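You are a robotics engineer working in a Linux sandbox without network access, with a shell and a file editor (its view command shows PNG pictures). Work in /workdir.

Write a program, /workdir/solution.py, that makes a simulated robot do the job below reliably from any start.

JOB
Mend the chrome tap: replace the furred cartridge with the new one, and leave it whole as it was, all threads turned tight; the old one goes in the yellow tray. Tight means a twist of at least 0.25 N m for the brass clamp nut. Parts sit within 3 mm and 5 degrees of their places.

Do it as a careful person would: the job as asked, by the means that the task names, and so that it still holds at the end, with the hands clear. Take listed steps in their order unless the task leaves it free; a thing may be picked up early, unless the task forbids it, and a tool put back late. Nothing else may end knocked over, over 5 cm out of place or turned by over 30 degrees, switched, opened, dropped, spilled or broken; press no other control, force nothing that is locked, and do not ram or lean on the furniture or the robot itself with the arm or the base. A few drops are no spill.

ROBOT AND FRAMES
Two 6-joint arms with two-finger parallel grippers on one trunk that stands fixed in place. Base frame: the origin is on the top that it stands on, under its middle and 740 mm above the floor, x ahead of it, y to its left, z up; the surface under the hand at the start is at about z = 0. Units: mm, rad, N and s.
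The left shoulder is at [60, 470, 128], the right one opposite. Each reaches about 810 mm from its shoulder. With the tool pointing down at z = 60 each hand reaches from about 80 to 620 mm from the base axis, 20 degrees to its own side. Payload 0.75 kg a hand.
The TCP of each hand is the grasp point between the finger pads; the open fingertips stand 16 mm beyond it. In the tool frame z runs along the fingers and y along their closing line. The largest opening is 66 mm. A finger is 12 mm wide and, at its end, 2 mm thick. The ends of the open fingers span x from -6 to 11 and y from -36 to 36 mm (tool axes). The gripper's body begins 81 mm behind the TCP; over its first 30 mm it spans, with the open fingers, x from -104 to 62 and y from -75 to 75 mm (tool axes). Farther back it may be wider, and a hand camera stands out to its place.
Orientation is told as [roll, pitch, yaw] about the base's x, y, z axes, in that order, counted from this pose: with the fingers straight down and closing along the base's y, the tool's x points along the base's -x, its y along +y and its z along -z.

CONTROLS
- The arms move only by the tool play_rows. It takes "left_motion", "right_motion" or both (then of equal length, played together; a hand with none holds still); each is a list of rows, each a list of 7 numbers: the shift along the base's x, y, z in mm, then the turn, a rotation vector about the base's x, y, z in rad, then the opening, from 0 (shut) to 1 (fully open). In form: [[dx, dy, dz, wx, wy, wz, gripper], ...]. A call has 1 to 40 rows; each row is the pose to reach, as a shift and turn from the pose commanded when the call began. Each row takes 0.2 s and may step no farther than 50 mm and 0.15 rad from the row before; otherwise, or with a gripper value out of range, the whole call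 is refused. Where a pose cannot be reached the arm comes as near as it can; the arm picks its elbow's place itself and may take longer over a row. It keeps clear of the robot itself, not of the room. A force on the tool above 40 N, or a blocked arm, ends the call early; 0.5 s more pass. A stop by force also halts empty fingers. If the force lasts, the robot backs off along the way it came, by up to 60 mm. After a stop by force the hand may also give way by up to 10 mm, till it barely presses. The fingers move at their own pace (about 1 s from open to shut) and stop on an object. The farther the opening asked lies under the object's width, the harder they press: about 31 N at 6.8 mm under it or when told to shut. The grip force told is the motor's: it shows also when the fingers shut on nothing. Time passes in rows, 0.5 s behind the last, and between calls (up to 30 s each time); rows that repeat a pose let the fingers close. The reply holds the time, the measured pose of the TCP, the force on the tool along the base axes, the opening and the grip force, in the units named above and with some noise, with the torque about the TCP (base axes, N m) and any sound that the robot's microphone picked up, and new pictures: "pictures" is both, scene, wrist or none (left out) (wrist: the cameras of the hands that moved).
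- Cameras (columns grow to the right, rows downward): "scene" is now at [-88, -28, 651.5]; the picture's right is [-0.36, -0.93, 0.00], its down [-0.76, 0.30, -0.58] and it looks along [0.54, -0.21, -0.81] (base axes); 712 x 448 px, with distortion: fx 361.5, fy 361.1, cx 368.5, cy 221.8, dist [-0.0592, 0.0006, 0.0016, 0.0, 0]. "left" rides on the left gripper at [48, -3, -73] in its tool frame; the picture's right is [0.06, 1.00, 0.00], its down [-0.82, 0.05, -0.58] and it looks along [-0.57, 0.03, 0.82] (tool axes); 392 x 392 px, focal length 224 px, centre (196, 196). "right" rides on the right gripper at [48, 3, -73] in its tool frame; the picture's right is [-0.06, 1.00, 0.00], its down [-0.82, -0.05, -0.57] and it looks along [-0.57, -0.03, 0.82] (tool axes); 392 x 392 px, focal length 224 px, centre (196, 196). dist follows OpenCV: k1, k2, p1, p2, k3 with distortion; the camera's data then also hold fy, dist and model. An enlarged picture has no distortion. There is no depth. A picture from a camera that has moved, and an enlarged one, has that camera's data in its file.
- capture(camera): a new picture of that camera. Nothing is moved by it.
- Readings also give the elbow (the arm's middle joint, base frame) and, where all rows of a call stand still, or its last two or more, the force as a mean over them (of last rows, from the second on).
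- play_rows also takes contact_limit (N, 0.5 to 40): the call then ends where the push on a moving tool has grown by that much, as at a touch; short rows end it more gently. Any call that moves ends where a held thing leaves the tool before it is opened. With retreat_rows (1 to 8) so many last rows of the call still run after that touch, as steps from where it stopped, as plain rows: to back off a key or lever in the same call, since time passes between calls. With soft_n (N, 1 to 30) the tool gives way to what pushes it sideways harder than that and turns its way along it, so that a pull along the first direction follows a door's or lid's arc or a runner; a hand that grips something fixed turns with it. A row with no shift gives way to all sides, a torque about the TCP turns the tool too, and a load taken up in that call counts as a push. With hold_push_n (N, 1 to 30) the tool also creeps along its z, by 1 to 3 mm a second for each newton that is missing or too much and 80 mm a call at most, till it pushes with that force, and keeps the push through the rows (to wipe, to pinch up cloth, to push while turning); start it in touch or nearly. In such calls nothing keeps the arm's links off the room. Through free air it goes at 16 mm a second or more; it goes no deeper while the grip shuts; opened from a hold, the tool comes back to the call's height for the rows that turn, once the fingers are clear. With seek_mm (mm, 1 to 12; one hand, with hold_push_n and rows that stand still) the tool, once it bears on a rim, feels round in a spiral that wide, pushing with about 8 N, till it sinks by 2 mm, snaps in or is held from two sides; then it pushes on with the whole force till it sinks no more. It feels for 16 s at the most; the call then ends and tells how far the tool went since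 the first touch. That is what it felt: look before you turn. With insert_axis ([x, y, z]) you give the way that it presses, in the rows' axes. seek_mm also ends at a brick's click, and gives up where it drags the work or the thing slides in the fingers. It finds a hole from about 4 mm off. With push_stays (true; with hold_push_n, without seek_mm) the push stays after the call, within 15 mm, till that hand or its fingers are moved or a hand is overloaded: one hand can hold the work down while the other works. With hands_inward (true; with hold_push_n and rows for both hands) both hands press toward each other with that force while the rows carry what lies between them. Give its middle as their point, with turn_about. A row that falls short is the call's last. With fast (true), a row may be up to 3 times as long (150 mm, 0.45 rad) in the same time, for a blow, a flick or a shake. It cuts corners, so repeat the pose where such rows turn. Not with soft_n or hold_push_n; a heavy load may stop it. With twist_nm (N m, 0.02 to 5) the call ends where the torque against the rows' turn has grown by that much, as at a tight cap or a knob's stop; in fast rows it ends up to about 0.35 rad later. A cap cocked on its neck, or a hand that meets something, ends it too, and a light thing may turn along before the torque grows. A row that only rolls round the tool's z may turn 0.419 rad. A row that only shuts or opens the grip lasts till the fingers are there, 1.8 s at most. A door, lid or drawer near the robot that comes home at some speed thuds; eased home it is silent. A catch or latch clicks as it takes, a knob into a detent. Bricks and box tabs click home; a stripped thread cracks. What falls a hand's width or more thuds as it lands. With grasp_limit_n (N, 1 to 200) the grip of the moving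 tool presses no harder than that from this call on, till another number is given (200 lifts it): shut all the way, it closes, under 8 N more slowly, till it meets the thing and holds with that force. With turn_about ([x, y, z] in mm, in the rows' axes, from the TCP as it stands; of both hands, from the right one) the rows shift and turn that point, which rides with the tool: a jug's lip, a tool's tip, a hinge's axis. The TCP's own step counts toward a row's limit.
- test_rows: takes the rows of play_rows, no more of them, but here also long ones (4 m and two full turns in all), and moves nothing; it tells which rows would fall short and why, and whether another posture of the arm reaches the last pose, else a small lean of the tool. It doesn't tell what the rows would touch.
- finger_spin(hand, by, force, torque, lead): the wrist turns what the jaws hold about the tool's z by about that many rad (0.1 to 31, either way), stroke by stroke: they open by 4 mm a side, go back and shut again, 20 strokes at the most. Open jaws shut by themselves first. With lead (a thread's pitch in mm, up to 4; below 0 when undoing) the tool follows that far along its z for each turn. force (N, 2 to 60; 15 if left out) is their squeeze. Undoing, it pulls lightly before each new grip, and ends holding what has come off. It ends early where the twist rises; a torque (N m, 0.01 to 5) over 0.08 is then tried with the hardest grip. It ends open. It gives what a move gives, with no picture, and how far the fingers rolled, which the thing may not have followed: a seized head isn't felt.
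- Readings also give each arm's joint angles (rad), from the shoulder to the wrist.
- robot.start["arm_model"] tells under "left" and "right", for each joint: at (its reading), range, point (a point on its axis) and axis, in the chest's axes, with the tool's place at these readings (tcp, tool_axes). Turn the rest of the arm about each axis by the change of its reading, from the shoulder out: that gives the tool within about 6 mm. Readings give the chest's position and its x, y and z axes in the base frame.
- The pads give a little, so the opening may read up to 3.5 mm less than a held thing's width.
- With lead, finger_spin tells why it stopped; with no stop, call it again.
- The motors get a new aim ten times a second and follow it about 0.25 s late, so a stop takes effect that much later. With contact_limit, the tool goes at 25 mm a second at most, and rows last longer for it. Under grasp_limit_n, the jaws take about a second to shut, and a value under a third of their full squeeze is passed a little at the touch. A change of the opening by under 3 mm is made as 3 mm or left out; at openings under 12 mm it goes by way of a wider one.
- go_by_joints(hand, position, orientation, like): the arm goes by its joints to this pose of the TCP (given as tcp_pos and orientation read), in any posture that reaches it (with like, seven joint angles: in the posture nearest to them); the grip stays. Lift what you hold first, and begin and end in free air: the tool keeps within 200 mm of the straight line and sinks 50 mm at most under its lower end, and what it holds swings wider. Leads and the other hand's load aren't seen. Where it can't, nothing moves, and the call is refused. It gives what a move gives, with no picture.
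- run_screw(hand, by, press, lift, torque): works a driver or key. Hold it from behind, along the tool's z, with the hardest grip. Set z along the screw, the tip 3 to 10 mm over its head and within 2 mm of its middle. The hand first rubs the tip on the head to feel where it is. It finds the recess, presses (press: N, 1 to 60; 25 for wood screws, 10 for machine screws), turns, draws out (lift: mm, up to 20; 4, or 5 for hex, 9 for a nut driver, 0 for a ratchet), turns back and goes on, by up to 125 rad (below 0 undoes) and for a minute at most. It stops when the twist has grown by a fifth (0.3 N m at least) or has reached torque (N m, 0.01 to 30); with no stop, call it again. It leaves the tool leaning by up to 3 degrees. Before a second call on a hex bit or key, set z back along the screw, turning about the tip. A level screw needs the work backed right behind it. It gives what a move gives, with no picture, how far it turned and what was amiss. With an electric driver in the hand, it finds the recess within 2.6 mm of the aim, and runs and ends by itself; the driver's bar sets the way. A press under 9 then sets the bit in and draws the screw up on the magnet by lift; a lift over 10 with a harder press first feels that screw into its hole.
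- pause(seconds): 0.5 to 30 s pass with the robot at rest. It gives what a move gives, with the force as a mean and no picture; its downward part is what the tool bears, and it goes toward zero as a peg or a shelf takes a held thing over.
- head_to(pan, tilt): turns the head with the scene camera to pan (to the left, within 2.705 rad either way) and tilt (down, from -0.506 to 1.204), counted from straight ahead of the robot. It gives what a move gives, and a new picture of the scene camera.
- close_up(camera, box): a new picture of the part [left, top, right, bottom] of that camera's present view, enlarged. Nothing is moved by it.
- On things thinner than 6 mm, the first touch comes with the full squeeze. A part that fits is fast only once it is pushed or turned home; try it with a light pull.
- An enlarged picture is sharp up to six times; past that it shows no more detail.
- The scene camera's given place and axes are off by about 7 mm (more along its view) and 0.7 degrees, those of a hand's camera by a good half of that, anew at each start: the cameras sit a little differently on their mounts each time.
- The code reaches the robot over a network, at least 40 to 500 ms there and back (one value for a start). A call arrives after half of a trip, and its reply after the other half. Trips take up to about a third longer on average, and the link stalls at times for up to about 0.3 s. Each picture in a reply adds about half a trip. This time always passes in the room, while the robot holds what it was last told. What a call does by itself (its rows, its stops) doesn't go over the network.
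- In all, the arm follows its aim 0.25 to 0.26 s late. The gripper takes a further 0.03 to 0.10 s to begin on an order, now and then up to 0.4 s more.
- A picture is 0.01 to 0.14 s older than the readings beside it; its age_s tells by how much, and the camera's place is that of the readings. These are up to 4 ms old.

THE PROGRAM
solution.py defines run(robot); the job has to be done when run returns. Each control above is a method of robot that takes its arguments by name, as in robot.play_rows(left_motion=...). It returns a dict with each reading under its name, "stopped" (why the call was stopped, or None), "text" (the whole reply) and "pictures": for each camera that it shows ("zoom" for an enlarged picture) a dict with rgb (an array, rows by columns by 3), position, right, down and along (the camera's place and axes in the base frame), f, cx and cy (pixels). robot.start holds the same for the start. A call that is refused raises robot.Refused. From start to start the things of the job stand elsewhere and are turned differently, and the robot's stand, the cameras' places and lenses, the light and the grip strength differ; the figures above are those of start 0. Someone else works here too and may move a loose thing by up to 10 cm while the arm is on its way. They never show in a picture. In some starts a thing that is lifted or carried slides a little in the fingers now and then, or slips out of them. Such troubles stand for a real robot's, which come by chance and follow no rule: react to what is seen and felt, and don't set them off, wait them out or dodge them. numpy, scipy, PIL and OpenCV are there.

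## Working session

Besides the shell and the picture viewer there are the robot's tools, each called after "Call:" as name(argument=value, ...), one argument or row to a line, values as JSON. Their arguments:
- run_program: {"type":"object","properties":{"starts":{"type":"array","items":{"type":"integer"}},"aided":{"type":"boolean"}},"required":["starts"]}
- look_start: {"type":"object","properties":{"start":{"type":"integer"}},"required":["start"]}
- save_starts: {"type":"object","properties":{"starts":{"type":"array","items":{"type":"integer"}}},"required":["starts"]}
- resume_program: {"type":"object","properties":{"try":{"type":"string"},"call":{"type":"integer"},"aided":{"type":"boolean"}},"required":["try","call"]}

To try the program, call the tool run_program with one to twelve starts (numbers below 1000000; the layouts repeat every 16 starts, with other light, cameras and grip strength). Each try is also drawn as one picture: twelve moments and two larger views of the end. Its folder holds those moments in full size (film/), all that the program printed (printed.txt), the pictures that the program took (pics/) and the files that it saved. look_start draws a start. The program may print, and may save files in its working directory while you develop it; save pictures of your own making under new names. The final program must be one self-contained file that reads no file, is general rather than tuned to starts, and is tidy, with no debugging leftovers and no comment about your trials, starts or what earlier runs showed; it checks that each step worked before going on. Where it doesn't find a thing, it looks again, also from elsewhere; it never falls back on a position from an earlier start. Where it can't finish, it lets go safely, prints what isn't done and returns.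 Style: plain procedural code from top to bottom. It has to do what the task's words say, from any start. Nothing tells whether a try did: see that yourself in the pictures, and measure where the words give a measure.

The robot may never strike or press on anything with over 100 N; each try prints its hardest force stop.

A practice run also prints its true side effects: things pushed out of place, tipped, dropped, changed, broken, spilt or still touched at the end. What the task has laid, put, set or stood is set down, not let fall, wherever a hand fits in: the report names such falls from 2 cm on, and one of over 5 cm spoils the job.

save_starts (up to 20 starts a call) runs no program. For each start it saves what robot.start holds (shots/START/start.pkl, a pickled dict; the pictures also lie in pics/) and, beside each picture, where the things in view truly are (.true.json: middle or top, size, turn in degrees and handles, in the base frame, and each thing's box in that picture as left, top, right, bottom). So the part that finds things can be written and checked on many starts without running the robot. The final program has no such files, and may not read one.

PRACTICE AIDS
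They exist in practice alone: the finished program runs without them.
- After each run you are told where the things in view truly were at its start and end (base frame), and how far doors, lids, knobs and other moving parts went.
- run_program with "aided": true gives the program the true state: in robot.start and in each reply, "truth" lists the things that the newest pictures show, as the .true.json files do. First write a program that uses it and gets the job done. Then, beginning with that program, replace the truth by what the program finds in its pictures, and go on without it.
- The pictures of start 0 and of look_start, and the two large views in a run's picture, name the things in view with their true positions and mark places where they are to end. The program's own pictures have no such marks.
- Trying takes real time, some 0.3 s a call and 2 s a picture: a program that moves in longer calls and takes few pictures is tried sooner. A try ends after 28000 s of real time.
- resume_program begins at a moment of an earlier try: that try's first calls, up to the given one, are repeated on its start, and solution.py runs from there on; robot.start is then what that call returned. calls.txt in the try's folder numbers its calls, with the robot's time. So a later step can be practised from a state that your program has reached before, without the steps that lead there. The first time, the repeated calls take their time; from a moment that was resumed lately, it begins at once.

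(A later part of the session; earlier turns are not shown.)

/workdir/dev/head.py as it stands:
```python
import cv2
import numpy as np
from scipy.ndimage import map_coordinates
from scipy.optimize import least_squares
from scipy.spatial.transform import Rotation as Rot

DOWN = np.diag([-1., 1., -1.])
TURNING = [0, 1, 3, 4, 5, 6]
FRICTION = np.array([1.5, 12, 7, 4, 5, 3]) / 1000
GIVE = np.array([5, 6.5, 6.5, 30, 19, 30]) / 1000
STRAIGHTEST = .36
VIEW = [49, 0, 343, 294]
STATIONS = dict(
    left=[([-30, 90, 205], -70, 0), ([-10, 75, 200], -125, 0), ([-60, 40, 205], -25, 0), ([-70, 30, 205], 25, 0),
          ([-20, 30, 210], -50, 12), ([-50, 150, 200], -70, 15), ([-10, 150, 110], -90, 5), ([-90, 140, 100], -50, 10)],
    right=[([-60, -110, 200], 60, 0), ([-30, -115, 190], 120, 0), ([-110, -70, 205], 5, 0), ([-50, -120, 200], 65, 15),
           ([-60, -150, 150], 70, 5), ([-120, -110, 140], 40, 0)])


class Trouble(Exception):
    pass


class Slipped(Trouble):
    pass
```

```bash
cd /workdir; ls; ls dev; wc -l dev/*.py | tail -60; cat dev/build.sh 2>/dev/null || cat build.sh
```

```text
__pycache__
dev
mont.py
pics
runs
shots
solution.py
start0
an.py
build.sh
core.py
devlog.py
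e11.py
e12.py
e13.py
e14.py
e15.py
edge.py
head.py
lab.py
lg.py
lib0.py
m1.py
old
parts.py
plot.py
shapes.py
steps.py
t30.py
t31.py
t32.py
t33.py
t34.py
t35.py
t36.py
t37.py
t38.py
tr.py
vis.py
   37 dev/an.py
  293 dev/core.py
   78 dev/devlog.py
   15 dev/e11.py
    5 dev/e12.py
   18 dev/e13.py
    9 dev/e14.py
   12 dev/e15.py
   64 dev/edge.py
   27 dev/head.py
   23 dev/lab.py
    9 dev/lg.py
   48 dev/lib0.py
   14 dev/m1.py
  310 dev/parts.py
   17 dev/plot.py
   96 dev/shapes.py
  250 dev/steps.py
   28 dev/t30.py
   15 dev/t31.py
   13 dev/t32.py
    9 dev/t33.py
   22 dev/t34.py
    6 dev/t35.py
    6 dev/t36.py
   19 dev/t37.py
   23 dev/t38.py
    7 dev/tr.py
  153 dev/vis.py
 1626 total
#!/bin/bash
# build.sh main.py [state.pkl]
cd /workdir/dev
( cat head.py; for f in vis.py edge.py core.py shapes.py parts.py $(ls steps.py 2>/dev/null) devlog.py; do cat $f; echo; echo; done
python3 -c "
import sys,zlib,base64
print('STATE=',repr(base64.b64encode(zlib.compress(open('/workdir/'+sys.argv[1],'rb').read())).decode()) if len(sys.argv)>1 else None)" $2
cat $1 ) > ../solution.py
python3 -m py_compile ../solution.py
```

```bash
cd /workdir/dev; cat head.py vis.py edge.py
```

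```text
import cv2
import numpy as np
from scipy.ndimage import map_coordinates
from scipy.optimize import least_squares
from scipy.spatial.transform import Rotation as Rot

DOWN = np.diag([-1., 1., -1.])
TURNING = [0, 1, 3, 4, 5, 6]
FRICTION = np.array([1.5, 12, 7, 4, 5, 3]) / 1000
GIVE = np.array([5, 6.5, 6.5, 30, 19, 30]) / 1000
STRAIGHTEST = .36
VIEW = [49, 0, 343, 294]
STATIONS = dict(
    left=[([-30, 90, 205], -70, 0), ([-10, 75, 200], -125, 0), ([-60, 40, 205], -25, 0), ([-70, 30, 205], 25, 0),
          ([-20, 30, 210], -50, 12), ([-50, 150, 200], -70, 15), ([-10, 150, 110], -90, 5), ([-90, 140, 100], -50, 10)],
    right=[([-60, -110, 200], 60, 0), ([-30, -115, 190], 120, 0), ([-110, -70, 205], 5, 0), ([-50, -120, 200], 65, 15),
           ([-60, -150, 150], 70, 5), ([-120, -110, 140], 40, 0)])


class Trouble(Exception):
    pass


class Slipped(Trouble):
    pass


MAT_Z, SLAB_Z = 9., 29.
SLAB = np.array([65., 90.])      # half sizes of the slab
RES = 2.                         # map pixels per mm
PAD = np.array([90., 115.])


def pose(R, p):
    T = np.eye(4)
    T[:3, :3], T[:3, 3] = R, p
    return T


def inv(T):
    return pose(T[:3, :3].T, -T[:3, :3].T @ T[:3, 3])


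def apply(T, X):
    return np.asarray(X, float) @ T[:3, :3].T + T[:3, 3]


def small(v):
    return pose(Rot.from_rotvec(v[3:]).as_matrix(), v[:3])


def told_pose(pic):
    return pose(Rot.from_matrix(np.array([pic['right'], pic['down'], pic['along']]).T).as_matrix(), pic['position'])


def lens(pic):
    return np.array([[pic['f'], 0, pic['cx'] - .5], [0, pic.get('fy', pic['f']), pic['cy'] - .5], [0, 0, 1.]])


def project(K, T, X):
    c = apply(inv(T), X) @ K.T
    return c[..., :2] / np.maximum(c[..., 2:], 1e-6)


def plane_to_pixels(K, T, z):
    W = inv(T)
    return K @ np.c_[W[:3, 0], W[:3, 1], W[:3, 2] * z + W[:3, 3]]


def warp_points(H, xy):
    q = np.c_[xy, np.ones(len(xy))] @ H.T
    return q[:, :2] / q[:, 2:]


def top_view(img, H, half, res):
    """img redrawn on a plane: columns run along x, rows along y, both from -half."""
    A = np.array([[1 / res, 0, -half[0]], [0, 1 / res, -half[1]], [0, 0, 1]])
    size = tuple(int(2 * h * res) + 1 for h in half)
    return cv2.warpPerspective(img.astype(np.float32), H @ A, size, flags=cv2.INTER_LINEAR | cv2.WARP_INVERSE_MAP)


def grain(g, res):
    g = np.sqrt(np.maximum(g, 0) + 4)
    return cv2.GaussianBlur(g, (0, 0), .7 * res) - cv2.GaussianBlur(g, (0, 0), 4 * res)


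def square_up(img, H):
    """Shift, turn and scale H till the slab's side edges and far edge lie where they belong."""
    for reach in (22, 5, 3):
        top = top_view(img, H, PAD, RES)
        core = top[int((PAD[1] - 60) * RES):int((PAD[1] + 60) * RES), int((PAD[0] - 35) * RES):int((PAD[0] + 35) * RES)]
        k = np.median(core[..., 1] / (core[..., 0] + 1))
        teal = top[..., 1] - k * top[..., 0]
        s = np.arange(-reach - 4, reach + 4.01, .25)
        rows, gaps = [], []
        for mid, n, half in [((x, 90 * y), (0, y), 9) for x in (-18, 0, 18) for y in (-1, 1)] + [((65, y), (1, 0), 6) for y in (-50, 50)]:
            mid, n = np.array(mid, float), np.array(n, float)
            t = np.array([-n[1], n[0]])
            P = (mid + s[:, None, None] * n + np.linspace(-half, half, 25)[:, None] * t + PAD) * RES
            prof = map_coordinates(teal, [P[..., 1], P[..., 0]], order=1, mode='nearest').mean(1)
            step = np.convolve(prof, np.r_[np.ones(8), -np.ones(8)], 'same')
            step[:16] = step[-16:] = 0
            i = int(np.argmax(step))
            lo, hi = prof[i - 10:i - 5].mean(), prof[i + 5:i + 10].mean()
            gaps.append(s[i + 5] - .125 - .25 * np.clip((prof[i - 5:i + 5] - lo) / (hi - lo + 1e-6), 0, 1).sum())
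            rows.append([n[0], n[1], mid @ n, n[1] * mid[0] - n[0] * mid[1]])
        fit = least_squares(lambda v: np.array(rows) @ v - gaps, np.zeros(4), loss='soft_l1', f_scale=.5)
        x, y, a, b = fit.x
        H = H @ np.array([[1 + a, -b, x], [b, 1 + a, y], [0, 0, 1]])
    return H, fit.fun


def make_map(img, H):
    """The slab's grain from above and the spots on it that are matched."""
    g = grain(top_view(img.mean(2), H, PAD, RES), RES)
    spots = np.array([(x, y) for x in np.arange(-56, 57, 7.) for y in np.arange(-80, 81, 7.27)])
    return dict(fine=g, coarse=g[::2, ::2].copy(), spots=np.round(spots))


def match(slab, gray, K, T, res, size, reach, least):
    """Slab spots and the pixels that show them, searched round where the pose T puts them."""
    H = plane_to_pixels(K, T, SLAB_Z)
    ref = slab['fine' if res == RES else 'coarse']
    half = PAD + reach
    scale = np.linalg.norm(T[:3, 3] - [0, 0, SLAB_Z]) / K[0, 0] * res
    if scale < .8:
        gray = cv2.GaussianBlur(gray, (0, 0), .45 / scale)
    g = grain(top_view(gray, H, half, res), res)
    h, r = int(size * res), int(reach * res)
    spots, seen = [], []
    for xy in slab['spots'][::1 if reach < 8 else 2]:
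        if (np.abs(xy) + size > SLAB).any():
            continue
        u, v = ((xy + PAD) * res).astype(int)
        c = cv2.matchTemplate(g[v - h:v + h + 2 * r + 1, u - h:u + h + 2 * r + 1], ref[v - h:v + h + 1, u - h:u + h + 1], cv2.TM_CCOEFF_NORMED)
        _, best, _, (i, j) = cv2.minMaxLoc(c)
        if best < least or not (0 < i < 2 * r and 0 < j < 2 * r):
            continue
        sub = [.5 * (a - b) / (a + b - 2 * best - 1e-9) for a, b in ((c[j, i - 1], c[j, i + 1]), (c[j - 1, i], c[j + 1, i]))]
        spots.append(xy)
        seen.append(xy + (np.array([i, j]) + sub - r) / res)
    return np.array(spots).reshape(-1, 2), np.array(seen).reshape(-1, 2), H


def locate(slab, pic, guess, wide=True):
    """The true pose of a camera from the slab's grain, with the matches used; None where too little is seen."""
    gray, K, T = pic['rgb'].astype(np.float32).mean(2), lens(pic), guess
    for res, size, reach, least, tol in ([(1, 11, 45, .5, 3.)] if wide else []) + [(1, 9, 10, .6, 1.2), (2, 7, 3, .75, .6), (2, 7, 2, .8, .4)]:
        spots, seen, H = match(slab, gray, K, T, res, size, reach, least)
        if len(spots) < 6:
            return None
        _, ok = cv2.estimateAffine2D(spots, seen, ransacReprojThreshold=tol, maxIters=3000)
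        if ok is None or ok.sum() < 6:
            return None
        ok = ok.ravel() > 0 if reach > 2 else np.ones(len(ok), bool)
        spots, px = spots[ok], warp_points(H, seen[ok])
        X, mm = np.c_[spots, np.full(len(spots), SLAB_Z)], np.linalg.norm(T[:3, 3] - [0, 0, SLAB_Z]) / K[0, 0]
        prior = np.repeat([.01, 2.], 3) * tol / 3
        fit = least_squares(lambda v: np.r_[(project(K, T @ small(v), X) - px).ravel() * mm, v * prior], np.zeros(6), loss='soft_l1', f_scale=tol / 4, x_scale=[100] * 3 + [1] * 3)
        T = T @ small(fit.x)
    good = np.hypot(*fit.fun[:-6].reshape(-1, 2).T) < .45
    if good.sum() < 12:
        return None
    cov = np.linalg.inv(fit.jac.T @ fit.jac) * np.mean(fit.fun[:-6].reshape(-1, 2)[good] ** 2) * 4
    return dict(T=T, K=K, spots=spots[good], px=px[good], mm=mm, rms=np.sqrt(np.mean(fit.fun[:-6].reshape(-1, 2)[good] ** 2)), sigma=np.degrees(np.sqrt(np.trace(cov[3:, 3:]))))


def true_shape(views):
    """The stretch, shear and keystone of the map that make all views of it agree."""
    def bend(v):
        return np.array([[1 + v[0], v[1], 0], [0, 1, 0], [v[2] / 100, v[3] / 100, 1]])

    def gaps(v):
        out = [v[:4] * 5]
        for k, w in enumerate(views):
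            X = np.c_[warp_points(bend(v), w['spots']), np.full(len(w['spots']), SLAB_Z)]
            out.append((project(w['K'], w['T'] @ small(v[4 + 6 * k:10 + 6 * k]), X) - w['px']).ravel() * w['mm'])
        return np.concatenate(out)
    fit = least_squares(gaps, np.zeros(4 + 6 * len(views)), x_scale='jac')
    return bend(fit.x)
def slopes(pic, blur=1.):
    g = cv2.GaussianBlur(np.sqrt(pic['rgb'].astype(np.float32) + 4), (0, 0), blur)
    return cv2.Sobel(g, cv2.CV_32F, 1, 0, scale=.125 * blur), cv2.Sobel(g, cv2.CV_32F, 0, 1, scale=.125 * blur)


def sample(img, px):
    flat = px.reshape(-1, px.shape[-2], 2).astype(np.float32)
    return cv2.remap(img, flat[..., 0], flat[..., 1], cv2.INTER_LINEAR).reshape(px.shape[:-1] + img.shape[2:])


def edge_strength(slope, px, normal):
    """How strongly the colour changes at these pixels across, and not along, the expected edge."""
    gx, gy = sample(slope[0], px), sample(slope[1], px)
    nx, ny = normal[..., :1], normal[..., 1:]
    return np.maximum(np.linalg.norm(gx * nx + gy * ny, axis=-1) - np.linalg.norm(gy * nx - gx * ny, axis=-1), 0)


def line(a, b, n=12):
    a, b = np.array(a, float), np.array(b, float)
    return np.c_[a + np.linspace(.08, .92, n)[:, None] * (b - a), np.tile((b - a) / np.linalg.norm(b - a), (n, 1))]


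def circle(r, z, start=0, end=360, n=60):
    a = np.radians(np.linspace(start, end, n, endpoint=False))
    return np.c_[r * np.cos(a), r * np.sin(a), np.full(n, z), -np.sin(a), np.cos(a), np.zeros(n)]


def drawn(K, T, outline):
    """Pixels and pixel normals of an outline (rows of point and direction) for a camera at T."""
    px = project(K, T, outline[..., :3])
    t = project(K, T, outline[..., :3] + .05 * outline[..., 3:]) - px
    return px, t[..., ::-1] * [1, -1] / (np.linalg.norm(t, axis=-1, keepdims=True) + 1e-12)


def fit_outline(views, spread, tries=(), reaches=(8, 5, 3, 2), cap=.25):
    """Find the numbers v that lay outlines on the pictures' edges.

    Each view is (picture, function of v that gives pixels and normals). The best of the tries is refined;
    spread says how far each number is expected from zero. Gives v and the share of the outline that was seen.
    """
    spread = np.array(spread, float)
    v = np.zeros(len(spread))
    if len(tries):
        coarse = [slopes(pic, 2.) for pic, _ in views]
        score = [np.mean([np.minimum(edge_strength(s, *draw(t)), cap).mean() for s, (_, draw) in zip(coarse, views)]) for t in tries]
        v = np.array(tries[int(np.argmax(score))], float)
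    fine = [slopes(pic, 1.2) for pic, _ in views]
    for reach in reaches:
        s = np.arange(-reach, reach + .01, .25)
        marks = []
        for slope, (_, draw) in zip(fine, views):
            px, n = draw(v)
            e = edge_strength(slope, px[:, None] + s[:, None] * n[:, None], n[:, None])
            i = np.argmax(e * (1 - .5 * (s / reach) ** 2), 1)
            peak = e[np.arange(len(i)), i]
            weight = np.clip(peak / (.4 * cap), 0, 1) * (np.abs(s[i]) < reach)
            marks.append((px + s[i, None] * n, n, weight))

        def gaps(u):
            return np.concatenate([((draw(u * spread)[0] - at) * n).sum(1) * w for (_, draw), (at, n, w) in zip(views, marks)] + [.3 * u])
        fit = least_squares(gaps, v / spread, loss='cauchy', f_scale=max(.6, reach / 4), diff_step=1e-4, x_scale=1.)
        v = fit.x * spread
    weight = np.concatenate([m[2] for m in marks])
    return v, np.mean((np.abs(fit.fun[:len(weight)]) < 1.2 * weight) & (weight > .4))
```

```bash
cd /workdir/dev; cat core.py shapes.py
```

```text
def rotation(v):
    return cv2.Rodrigues(np.asarray(v, float))[0]


def rotation_vector(R):
    return Rot.from_matrix(R).as_rotvec()


def aimed(p, yaw, tilt=0.):
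    """Tool pose at p, turned by yaw about the vertical, the fingers swung forward by tilt (degrees)."""
    return pose(rotation([0, 0, np.radians(yaw)]) @ rotation([0, -np.radians(tilt), 0]) @ DOWN, p)


def moved(T, shift):
    return pose(T[:3, :3], T[:3, 3] + shift)


def turned(T, angle):
    """T turned about its own z axis (degrees)."""
    return T @ small([0, 0, 0, 0, 0, np.radians(angle)])


def gap(A, B):
    """Shift and rotation vector that lead from pose B to pose A."""
    return np.r_[A[:3, 3] - B[:3, 3], rotation_vector(A[:3, :3] @ B[:3, :3].T)]


def act(job, control, **arguments):
    reply = getattr(job['robot'], control)(**arguments)
    if 'left_tcp_pos' in reply:
        job['now'] = reply
    job['heard'] += ' '.join(text for text in reply['text'].split('\n') if text.startswith('heard'))
    return reply


def read_pose(job, hand):
    now = job['now']
    return pose(Rot.from_euler('xyz', now[hand + '_orientation']).as_matrix() @ DOWN, now[hand + '_tcp_pos'])


def new_arm(job, hand):
    start = job['now']
    model, chest = start['arm_model'][hand], np.array(start['chest position'], float)
    axes = np.array(model['axis'], float)[TURNING]
    return dict(at=np.array(model['at'], float)[TURNING], points=np.array(model['point'], float)[TURNING] + chest,
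                axes=axes / np.linalg.norm(axes, axis=1, keepdims=True), range=np.array(model['range'], float)[TURNING],
                home=pose(Rot.from_matrix(np.array(model['tool_axes']).T).as_matrix(), np.array(model['tcp']) + chest),
                mount=inv(read_pose(job, hand)) @ told_pose(start['pictures'][hand]),
                errors=np.zeros(24), trim=np.eye(4), views=[], grip=1., axis=DOWN[:, 2], load=None)


def chain(arm, q):
    """Tool pose and Jacobian at the joint angles q."""
    T, axes, points = np.eye(4), [], []
    for angle, axis, point in zip(q - arm['at'], arm['axes'], arm['points']):
        axes.append(T[:3, :3] @ axis)
        points.append(apply(T, point))
        R = rotation(axis * angle)
        T = T @ pose(R, point - R @ point)
    T = T @ arm['home']
    return T, np.r_[np.cross(axes, T[:3, 3] - points).T, np.transpose(axes)]


def joints(job, hand):
    """The joint readings, made to agree with the finer reading of the tool's pose."""
    q, weight = np.array(job['now'][hand + '_joint angles'], float)[TURNING], np.repeat([1., 200.], 3)
    T, J = chain(job[hand], q)
    J = J * weight[:, None]
    return q + np.linalg.solve(J.T @ J + 3000 * np.eye(6), J.T @ (gap(read_pose(job, hand), T) * weight))


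def bent_tool(job, arm, q, errors):
    """The tool in the tap's frame, given the joints' offsets and sag and the errors of foot and flange."""
    T, J = chain(arm, q)
    load = -(J[:3] + np.cross(J[3:].T, -110 * T[:3, 2]).T)[2] / 500
    return small(errors[12:18]) @ job['base'] @ chain(arm, q + errors[:6] + errors[6:12] * load)[0] @ small(np.r_[errors[18:21], 0, 0, 0])


def tool_at(job, hand, q):
    return job[hand]['trim'] @ bent_tool(job, job[hand], q, job[hand]['errors'])


def tool(job, hand):
    return tool_at(job, hand, joints(job, hand))


def calibrate(job, hand):
    arm = job[hand]
    spread = np.r_[[.05] * 6, 0.001, .03, .05, .03, .03, .001, 8, 8, 8, .006, .006, .02, .3, .3, .7, .007, .007, .007]

    def camera(errors):
        tips = pose(np.eye(3), [0, 0, 16])
        return tips @ small(np.r_[0, 0, 0, errors[21:]]) @ inv(tips) @ arm['finger_mount']

    def gaps(u):
        errors = u * spread
        return np.r_[np.ravel([gap(bent_tool(job, arm, w['q'], errors) @ camera(errors), w['T']) / np.repeat([.4, .0017], 3) / max(1, w['sigma'] / .15) for w in arm['views']]), u]
    fit = least_squares(gaps, arm['errors'] / spread, loss='soft_l1', f_scale=2., max_nfev=12)
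    arm['errors'], arm['trim'] = fit.x * spread, np.eye(4)
    arm['mount'] = camera(arm['errors'])
    return np.sqrt(np.mean(fit.fun[:-24] ** 2))


def joints_for(job, hand, goal, q=None):
    """Joint angles that bring the true tool to the goal, and what is left over in mm; at the end of its reach the tool leans."""
    arm, weight = job[hand], np.repeat([1., 70.], 3)
    q = joints(job, hand) if q is None else q
    for _ in range(30):
        miss, J = gap(goal, tool_at(job, hand, q)) * weight, chain(arm, q)[1] * weight[:, None]
        step = np.linalg.solve(J.T @ J + 2 * np.eye(6), J.T @ miss)
        if q[2] + step[2] < STRAIGHTEST:
            others, bend = J * (np.arange(6) != 2), STRAIGHTEST - q[2]
            step = np.linalg.solve(others.T @ others + 2 * np.eye(6), others.T @ (miss - J[:, 2] * bend))
            step[2] = bend
        q = np.clip(q + step / max(1, np.abs(step).max() / .4), *arm['range'].T)
        if np.abs(step).max() < 1e-4:
            break
    return q, np.linalg.norm(miss)


def play(job, hand, steps, grip=None, **options):
    arm = job[hand]
    if grip is not None:
        arm['grip'] = float(grip)
    reply = act(job, 'play_rows', **{hand + '_motion': [[float(x) for x in s] + [arm['grip']] for s in steps]}, **options)
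    arm['axis'] = read_pose(job, hand)[:3, 2] if 'the measured one' in reply['text'] else rotation(steps[-1][3:]) @ arm['axis']
    return reply


def ramp(change, pace=25.):
    n = max(1, int(np.ceil(max(np.linalg.norm(change[:3]) / min(pace, 30), np.linalg.norm(change[3:]) / min(.095, pace / 180)))))
    return [change * (i + 1) / n for i in range(n)]


def lag(job, hand, q):
    """How far friction holds each joint behind its aim, as the motors' torques tell."""
    T, J = chain(job[hand], q)
    at_wrist = J[:3] + np.cross(J[3:].T, -199.7 * T[:3, 2]).T
    return -GIVE * (at_wrist.T @ job['now'][hand + '_contact_force'] / 1000 + J[3:].T @ job['now'][hand + '_wrist_torque'])


def go(job, hand, goal, pace=25., grip=None, rest=0, **options):
    """Move the true tool straight to the goal, each joint's aim leading by what its friction takes."""
    arm, start, q = job[hand], tool(job, hand), joints(job, hand)
    behind = np.clip(lag(job, hand, q), -FRICTION, FRICTION)
    rows, moving, stirred = [], np.zeros(6), np.zeros(6)
    for step in ramp(gap(goal, start), pace):
        on_way, last = pose(rotation(step[3:]) @ start[:3, :3], start[:3, 3] + step[:3]), q
        q, short = joints_for(job, hand, on_way, last)
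        if short > 15:
            raise Trouble('the %s hand cannot reach %s' % (hand, on_way[:3, 3].round()))
        moving = np.clip(moving + (q - last) / .04, -1, 1)
        stirred = np.maximum(stirred, np.abs(moving))
        rows.append(gap(chain(arm, q + FRICTION * moving - stirred * behind)[0], read_pose(job, hand)))
    return play(job, hand, rows + rows[-1:] * rest, grip, **options)


def picture(job, camera, box=None):
    if box is None:
        return act(job, 'capture', camera=camera)['pictures'][camera]
    return act(job, 'close_up', camera=camera, box=[int(round(b)) for b in box])['pictures']['zoom']


def finger_outline(width):
    out = []
    for side in (-1, 1):
        m = np.array([1, side, 1.])
        front, back = np.array([4.8, width / 2, 16]), np.array([-4.8, width / 2 - .1, 16])
        out += [line(front * m, back * m), line((front + [0, 2, 0]) * m, (front + [3.52, 8.41, -16]) * m), line(back * m, (back + [-6.19, 1.67, -16]) * m)]
    return np.vstack(out) + [4.05, 0, -.8, 0, 0, 0]


def find_fingers(job, hand):
    """Where the hand's camera sits, as told by the fingertips in its picture."""
    arm, views = job[hand], []
    for grip in (.35, 1.):
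        play(job, hand, [np.zeros(6)] * 2, grip)
        pic = picture(job, hand, [88, 68, 304, 284])
        outline = finger_outline(job['now'][hand + '_gripper_width'])
        views.append((pic, lambda v, K=lens(pic), outline=outline: drawn(K, arm['mount'] @ small(v), outline)))
    tries = [(x, y, z, 0, 0, 0) for x in np.arange(-12, 12.1, .75) for y in np.arange(-12, 12.1, .75) for z in range(-9, 10, 3)]
    v, seen = fit_outline(views, [5, 5, 5, .004, .004, .007], tries)
    arm['finger_mount'] = arm['mount'] = arm['mount'] @ small(v)
    return seen > .6


def on_plane(pic, middle, z, half, res):
    """A camera's picture redrawn on the level plane at z round middle (base frame), lens distortion removed."""
    x, y = np.meshgrid(*[np.arange(-h, h + 1e-6, 1 / res) + m for h, m in zip(half, middle)])
    c = apply(inv(told_pose(pic)), np.stack([x, y, np.full_like(x, z)], -1))
    px = cv2.projectPoints(c.reshape(-1, 3), np.zeros(3), np.zeros(3), lens(pic), np.array(pic.get('dist', np.zeros(5)), float))[0]
    return sample(pic['rgb'].astype(np.float32), px.reshape(x.shape + (2,)))


def box_round(pic, points, aspect=1.):
    """A box of the given shape in this camera's view that holds these points of its own frame."""
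    px = cv2.projectPoints(np.array(points, float), np.zeros(3), np.zeros(3), lens(pic), np.array(pic.get('dist', np.zeros(5)), float))[0][:, 0]
    size = np.array(pic['rgb'].shape[1::-1], float)
    half = np.minimum(max(np.ptp(px[:, 0]) / aspect, np.ptp(px[:, 1])) / 2 * np.array([aspect, 1]), size / 2)
    mid = np.clip((px.min(0) + px.max(0)) / 2, half, size - half)
    return np.r_[mid - half, mid + half]


def find_slab(pic):
    """Middle and turn of the granite slab, told from the teal mat that it stands on."""
    res, middle, half = .5, np.array([330., 0.]), np.array([330., 480.])
    top = cv2.GaussianBlur(on_plane(pic, middle, MAT_Z, half, res), (0, 0), 1)
    green = np.log((top[..., 1] + 3) / (top[..., 0] + 3))
    green = (green - np.median(green[top[..., 1] > 30])) * (top[..., 1] > .8 * top[..., 2]) * (top[..., 1] > 15)
    for share in (.7, .6, .8, .5):
        teal = (green > share * cv2.blur(green, (120, 70)).max()).astype(np.uint8)
        teal = cv2.morphologyEx(teal, cv2.MORPH_OPEN, np.ones((3, 3), np.uint8))
        for contour in cv2.findContours(teal, cv2.RETR_EXTERNAL, cv2.CHAIN_APPROX_NONE)[0]:
            centre, size, angle = cv2.minAreaRect(contour)
            if abs(max(size) / res - 588) < 30 and abs(min(size) / res - 318) < 25:
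                turn = np.radians((angle + 45) % 90 - 45)
                return np.array(centre) / res - half + middle + rotation([0, 0, turn])[:2, :2] @ [40, 0], turn
    return None


def map_slab(job):
    for pan, tilt in ((0, .95), (0, .8), (.3, .95), (-.3, .95)):
        pic = act(job, 'head_to', pan=pan, tilt=tilt)['pictures']['scene']
        found = find_slab(pic)
        if found is None:
            continue
        job['base'] = pose(np.eye(3), np.r_[-found[0], 0])
        job['base'] = small([0, 0, 0, 0, 0, -found[1]]) @ job['base']
        corners = [(x, y, SLAB_Z) for x in (-88, 88) for y in (-113, 113)]
        near = picture(job, 'scene', box_round(pic, apply(inv(job['base'] @ told_pose(pic)), corners), 1.59))
        H, misfit = square_up(near['rgb'], plane_to_pixels(lens(near), job['base'] @ told_pose(near), SLAB_Z))
        if np.abs(misfit).max() < 2:
            job['slab'] = make_map(near['rgb'], H)
            job['slab'].update(rgb=near['rgb'], H=H)
            job['overview'] = pic
            return
    raise Trouble('the tap was not found')


def survey(job, hand, stations):
    """Learn how the arm truly stands from pictures of the slab, taken at these tool poses."""
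    arm = job[hand]
    for station in stations:
        if joints_for(job, hand, station)[1] > 1:
            continue
        go(job, hand, station, 35, rest=2)
        pic, q = picture(job, hand, VIEW), joints(job, hand)
        view = locate(job['slab'], pic, tool_at(job, hand, q) @ arm['mount'])
        if view is not None:
            arm['views'].append(dict(view, q=q, pic=pic))
            if len(arm['views']) < 3:
                calibrate(job, hand)
    if len(arm['views']) < 4:
        raise Trouble('the %s camera does not make out the slab' % hand)


def refine_map(job, hand):
    arm, slab = job[hand], job['slab']
    for _ in range(2):
        slab['H'] = square_up(slab['rgb'], slab['H'] @ np.linalg.inv(true_shape(arm['views'])))[0]
        slab.update(make_map(slab['rgb'], slab['H']))
        for view in arm['views']:
            view.update(locate(slab, view['pic'], view['T'], False) or {})


def look(job, hand, box=VIEW):
    """A picture of the hand's camera with its true pose, which is checked against the slab where that shows."""
    arm = job[hand]
    pic, q = picture(job, hand, box), joints(job, hand)
    view = locate(job['slab'], pic, tool_at(job, hand, q) @ arm['mount'], False) if box is VIEW else None
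    if view is not None and view['sigma'] < .3:
        trim = gap(view['T'] @ inv(bent_tool(job, arm, q, arm['errors']) @ arm['mount']), np.eye(4))
        arm['trim'] = small(trim)
    pic['T'] = tool_at(job, hand, q) @ arm['mount']
    return pic


def get_ready(job):
    for hand in ('left', 'right'):
        job[hand] = new_arm(job, hand)
    job['base'] = np.eye(4)
    for hand, side in (('left', 1), ('right', -1)):
        go(job, hand, aimed([210, 320 * side, 280], -45 * side), 30)
    map_slab(job)
    for hand, side in (('left', 1), ('right', -1)):
        go(job, hand, aimed([-100, 200 * side, 200], -60 * side, 0), 40, rest=1)
        if not find_fingers(job, hand):
            raise Trouble('fingers')
        survey(job, hand, [aimed(*station) for station in STATIONS[hand]])
        if hand == 'left':
            refine_map(job, hand)
        calibrate(job, hand)
        go(job, hand, rest_pose(hand), 30)
# Each part is told from the middle of its top face: arcs are (radius, height, from, to) in degrees from the
# side that faces the camera, flanks (radius, bottom, top); seat is the top's height on the tap, hold the
# height of the pads' middle, width what the gripper reads on it.
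PARTS = dict(
    lever=dict(arcs=[(22.2, 0, -60, 60), (24.25, -2, 0, 360)], dots=[-6.13, 6.13], radius=24, height=26, tint=(.17, 0),
               hold=-5, width=46.7, meets=184, seat=165, slack=5, place=(-95, 235)),
    shroud=dict(arcs=[(25.25, 0, 0, 360), (9.8, 0, 0, 360)], radius=25, height=38, tint=(.17, 0),
                hold=-14, width=48.7, meets=171, seat=139, slack=6, place=(0, 235)),
    nut=dict(arcs=[(21.25, 0, 0, 360), (9.6, 0, 0, 360)], radius=21, height=27, tint=(.37, -.57),
             hold=-5, width=40.3, meets=162, seat=133, slack=7, place=(-50, 150)),
    ring=dict(arcs=[(16.15, 0, 0, 360), (16.15, -9, -65, 65), (9.6, -1, -70, 70), (9.5, -8, 130, 230)], radius=16, height=9, tint=(1.1, -.17),
              hold=8, width=30., meets=167, seat=129, slack=3, place=(35, 145)),
    cartridge=dict(arcs=[(12.5, -23.3, -100, 100), (12.5, -61, -70, 70), (9, -23.3, -70, 70), (9, -.7, -100, 100)],
                   flanks=[(12.5, -61, -23.3), (9, -23.3, -1)], radius=14, height=65.5, tint=(-.55, .65),
                   hold=-3, width=16.5, meets=179, seat=143.5, slack=9),
    socket=dict(arcs=[(16.55, 0, 0, 360), (13.2, -1.5, 0, 360), (25.15, -13, -110, 110)], seat=114),
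    stem=dict(arcs=[(12.5, -23.3, -90, 90), (9, -23.3, -70, 70), (9, -.7, -110, 110)], boxes=[(4.2, 4.2, 13.8)], seat=143.5),
    tray=dict(boxes=[(45, 55, 0), (40, 50, 0)], radius=48, height=30, tint=(.45, -1.)))


def outline_of(part, P, eye):
    """The edges that a part at the pose P shows to an eye."""
    x, y, _ = apply(inv(P), eye)
    round_edges = [circle(r, z, a, b, int(np.clip(r * (b - a) / 100, 16, 70))) for r, z, a, b in part.get('arcs', [])]
    for r, low, high in part.get('flanks', []):
        a = np.arccos(r / max(r, np.hypot(x, y)))
        round_edges += [line([r * np.cos(a), side * r * np.sin(a), low], [r * np.cos(a), side * r * np.sin(a), high], int((high - low) / 2)) for side in (-1, 1)]
    fixed = [circle(3, 0, n=20) + [0, y, 0, 0, 0, 0] for y in part.get('dots', [])]
    for a, b, z in part.get('boxes', []):
        corners = [(a, b, z), (-a, b, z), (-a, -b, z), (a, -b, z)]
        fixed += [line(corners[i - 1], corners[i]) for i in range(4)]
    facing = P @ small([0, 0, 0, 0, 0, np.arctan2(y, x)])
    return np.vstack([np.c_[apply(Q, edge[:, :3]), edge[:, 3:] @ Q[:3, :3].T] for Q, edges in ((facing, round_edges), (P, fixed)) for edge in edges])


def grid(reach, step):
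    axes = [np.arange(-np.ceil(r / step), np.ceil(r / step) + 1) * step for r in reach]
    return np.stack(np.meshgrid(*axes), -1).reshape(-1, len(reach))


def scan(pic, slope, outline, shifts):
    """How well an outline lies on the picture's edges at each of these shifts."""
    scores = []
    for some in np.array_split(shifts, len(shifts) // 2000 + 1):
        px, normal = drawn(lens(pic), pic['T'], outline + np.c_[some, 0 * some][:, None])
        scores.append(np.minimum(edge_strength(slope, px, normal) / .25, 1).mean(1))
    return np.concatenate(scores)


def fit_part(pic, part, guess, reach, turn=(0, 0, 0), turns=(0,)):
    """The pose of a part near the guess, and the share of its outline that was seen.

    It is sought within reach (mm along its own axes) and at each of the turns; turn tells how freely it may then lean and turn.
    """
    K, eye = lens(pic), pic['T'][:3, 3]
    scale = K[0, 0] / np.linalg.norm(guess[:3, 3] - eye)
    wide = np.array(reach) * (np.array(reach) > 1)
    step = max(2.5 / scale, (np.prod(2 * wide[wide > 0]) * len(turns) / 20000) ** (1 / (wide > 0).sum()))
    shifts, slope = grid(wide, step) @ guess[:3, :3].T, slopes(pic, .8 * step * scale)
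    scores = np.array([scan(pic, slope, outline_of(part, turned(guess, a), eye), shifts) for a in turns])
    i, j = np.unravel_index(np.argmax(scores), scores.shape)

    def placed(v):
        return turned(moved(guess, shifts[j]) @ small(np.r_[v[:5], 0]), turns[i] + np.degrees(v[5]))
    spread = np.maximum(np.r_[np.minimum(reach, 5), turn], [1e-3] * 3 + [1e-5] * 3)
    v, seen = fit_outline([(pic, lambda v: drawn(K, pic['T'], outline_of(part, placed(v), eye)))], spread, reaches=(4, 3, 2))
    return placed(v), seen


def colours_at(pic, P, points):
    return sample(cv2.blur(pic['rgb'].astype(np.float32), (5, 5)), project(lens(pic), pic['T'], apply(P, points)))


def colour_match(pic, name):
    """For places on and round the mat (x, y), how well a patch of the part's colour and size shows there."""
    part, middle, half = PARTS[name], np.array([-40., 0.]), np.array([230., 380.])
    z = MAT_Z + (25 if name == 'cartridge' else part['height'])
    top = top_view(pic['rgb'], plane_to_pixels(lens(pic), moved(pic['T'], np.r_[-middle, 0]), z), half, .5)
    colour, shown = np.log((top[..., ::2] + 8) / (top[..., 1:2] + 8)), top.max(2) > 0
    y, x = np.mgrid[:len(top), :top.shape[1]] * 2 - half[::-1, None, None]
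    on_mat = colour[shown & (np.abs(x) < 150) & (np.abs(y) < 280)]
    mat = np.median(on_mat[on_mat[:, 0] <= np.median(on_mat[:, 0])], 0) if len(on_mat) else 0
    like = shown * np.clip(1.3 - 1.7 * np.linalg.norm(colour - mat - part['tint'], axis=2) / np.linalg.norm(part['tint']), 0, 1)
    r = np.hypot(*np.mgrid[-32:33, -32:33]) * 2 - part['radius']
    inside, outside = r < 0, (r > 5) & (r < 15)
    return np.stack([x, y], -1) + middle, cv2.filter2D(like.astype(np.float32), -1, inside / inside.sum() - outside / outside.sum())


def colour_spots(pic, name):
    """The places where the part may be, by its colour, the likeliest first."""
    places, score = colour_match(pic, name)
    spots = []
    while len(spots) < 4 and score.max() > .15:
        spots.append(places[np.unravel_index(np.argmax(score), score.shape)])
        score[np.linalg.norm(places - spots[-1], axis=2) < 1.6 * PARTS[name]['radius']] = 0
    return spots
```

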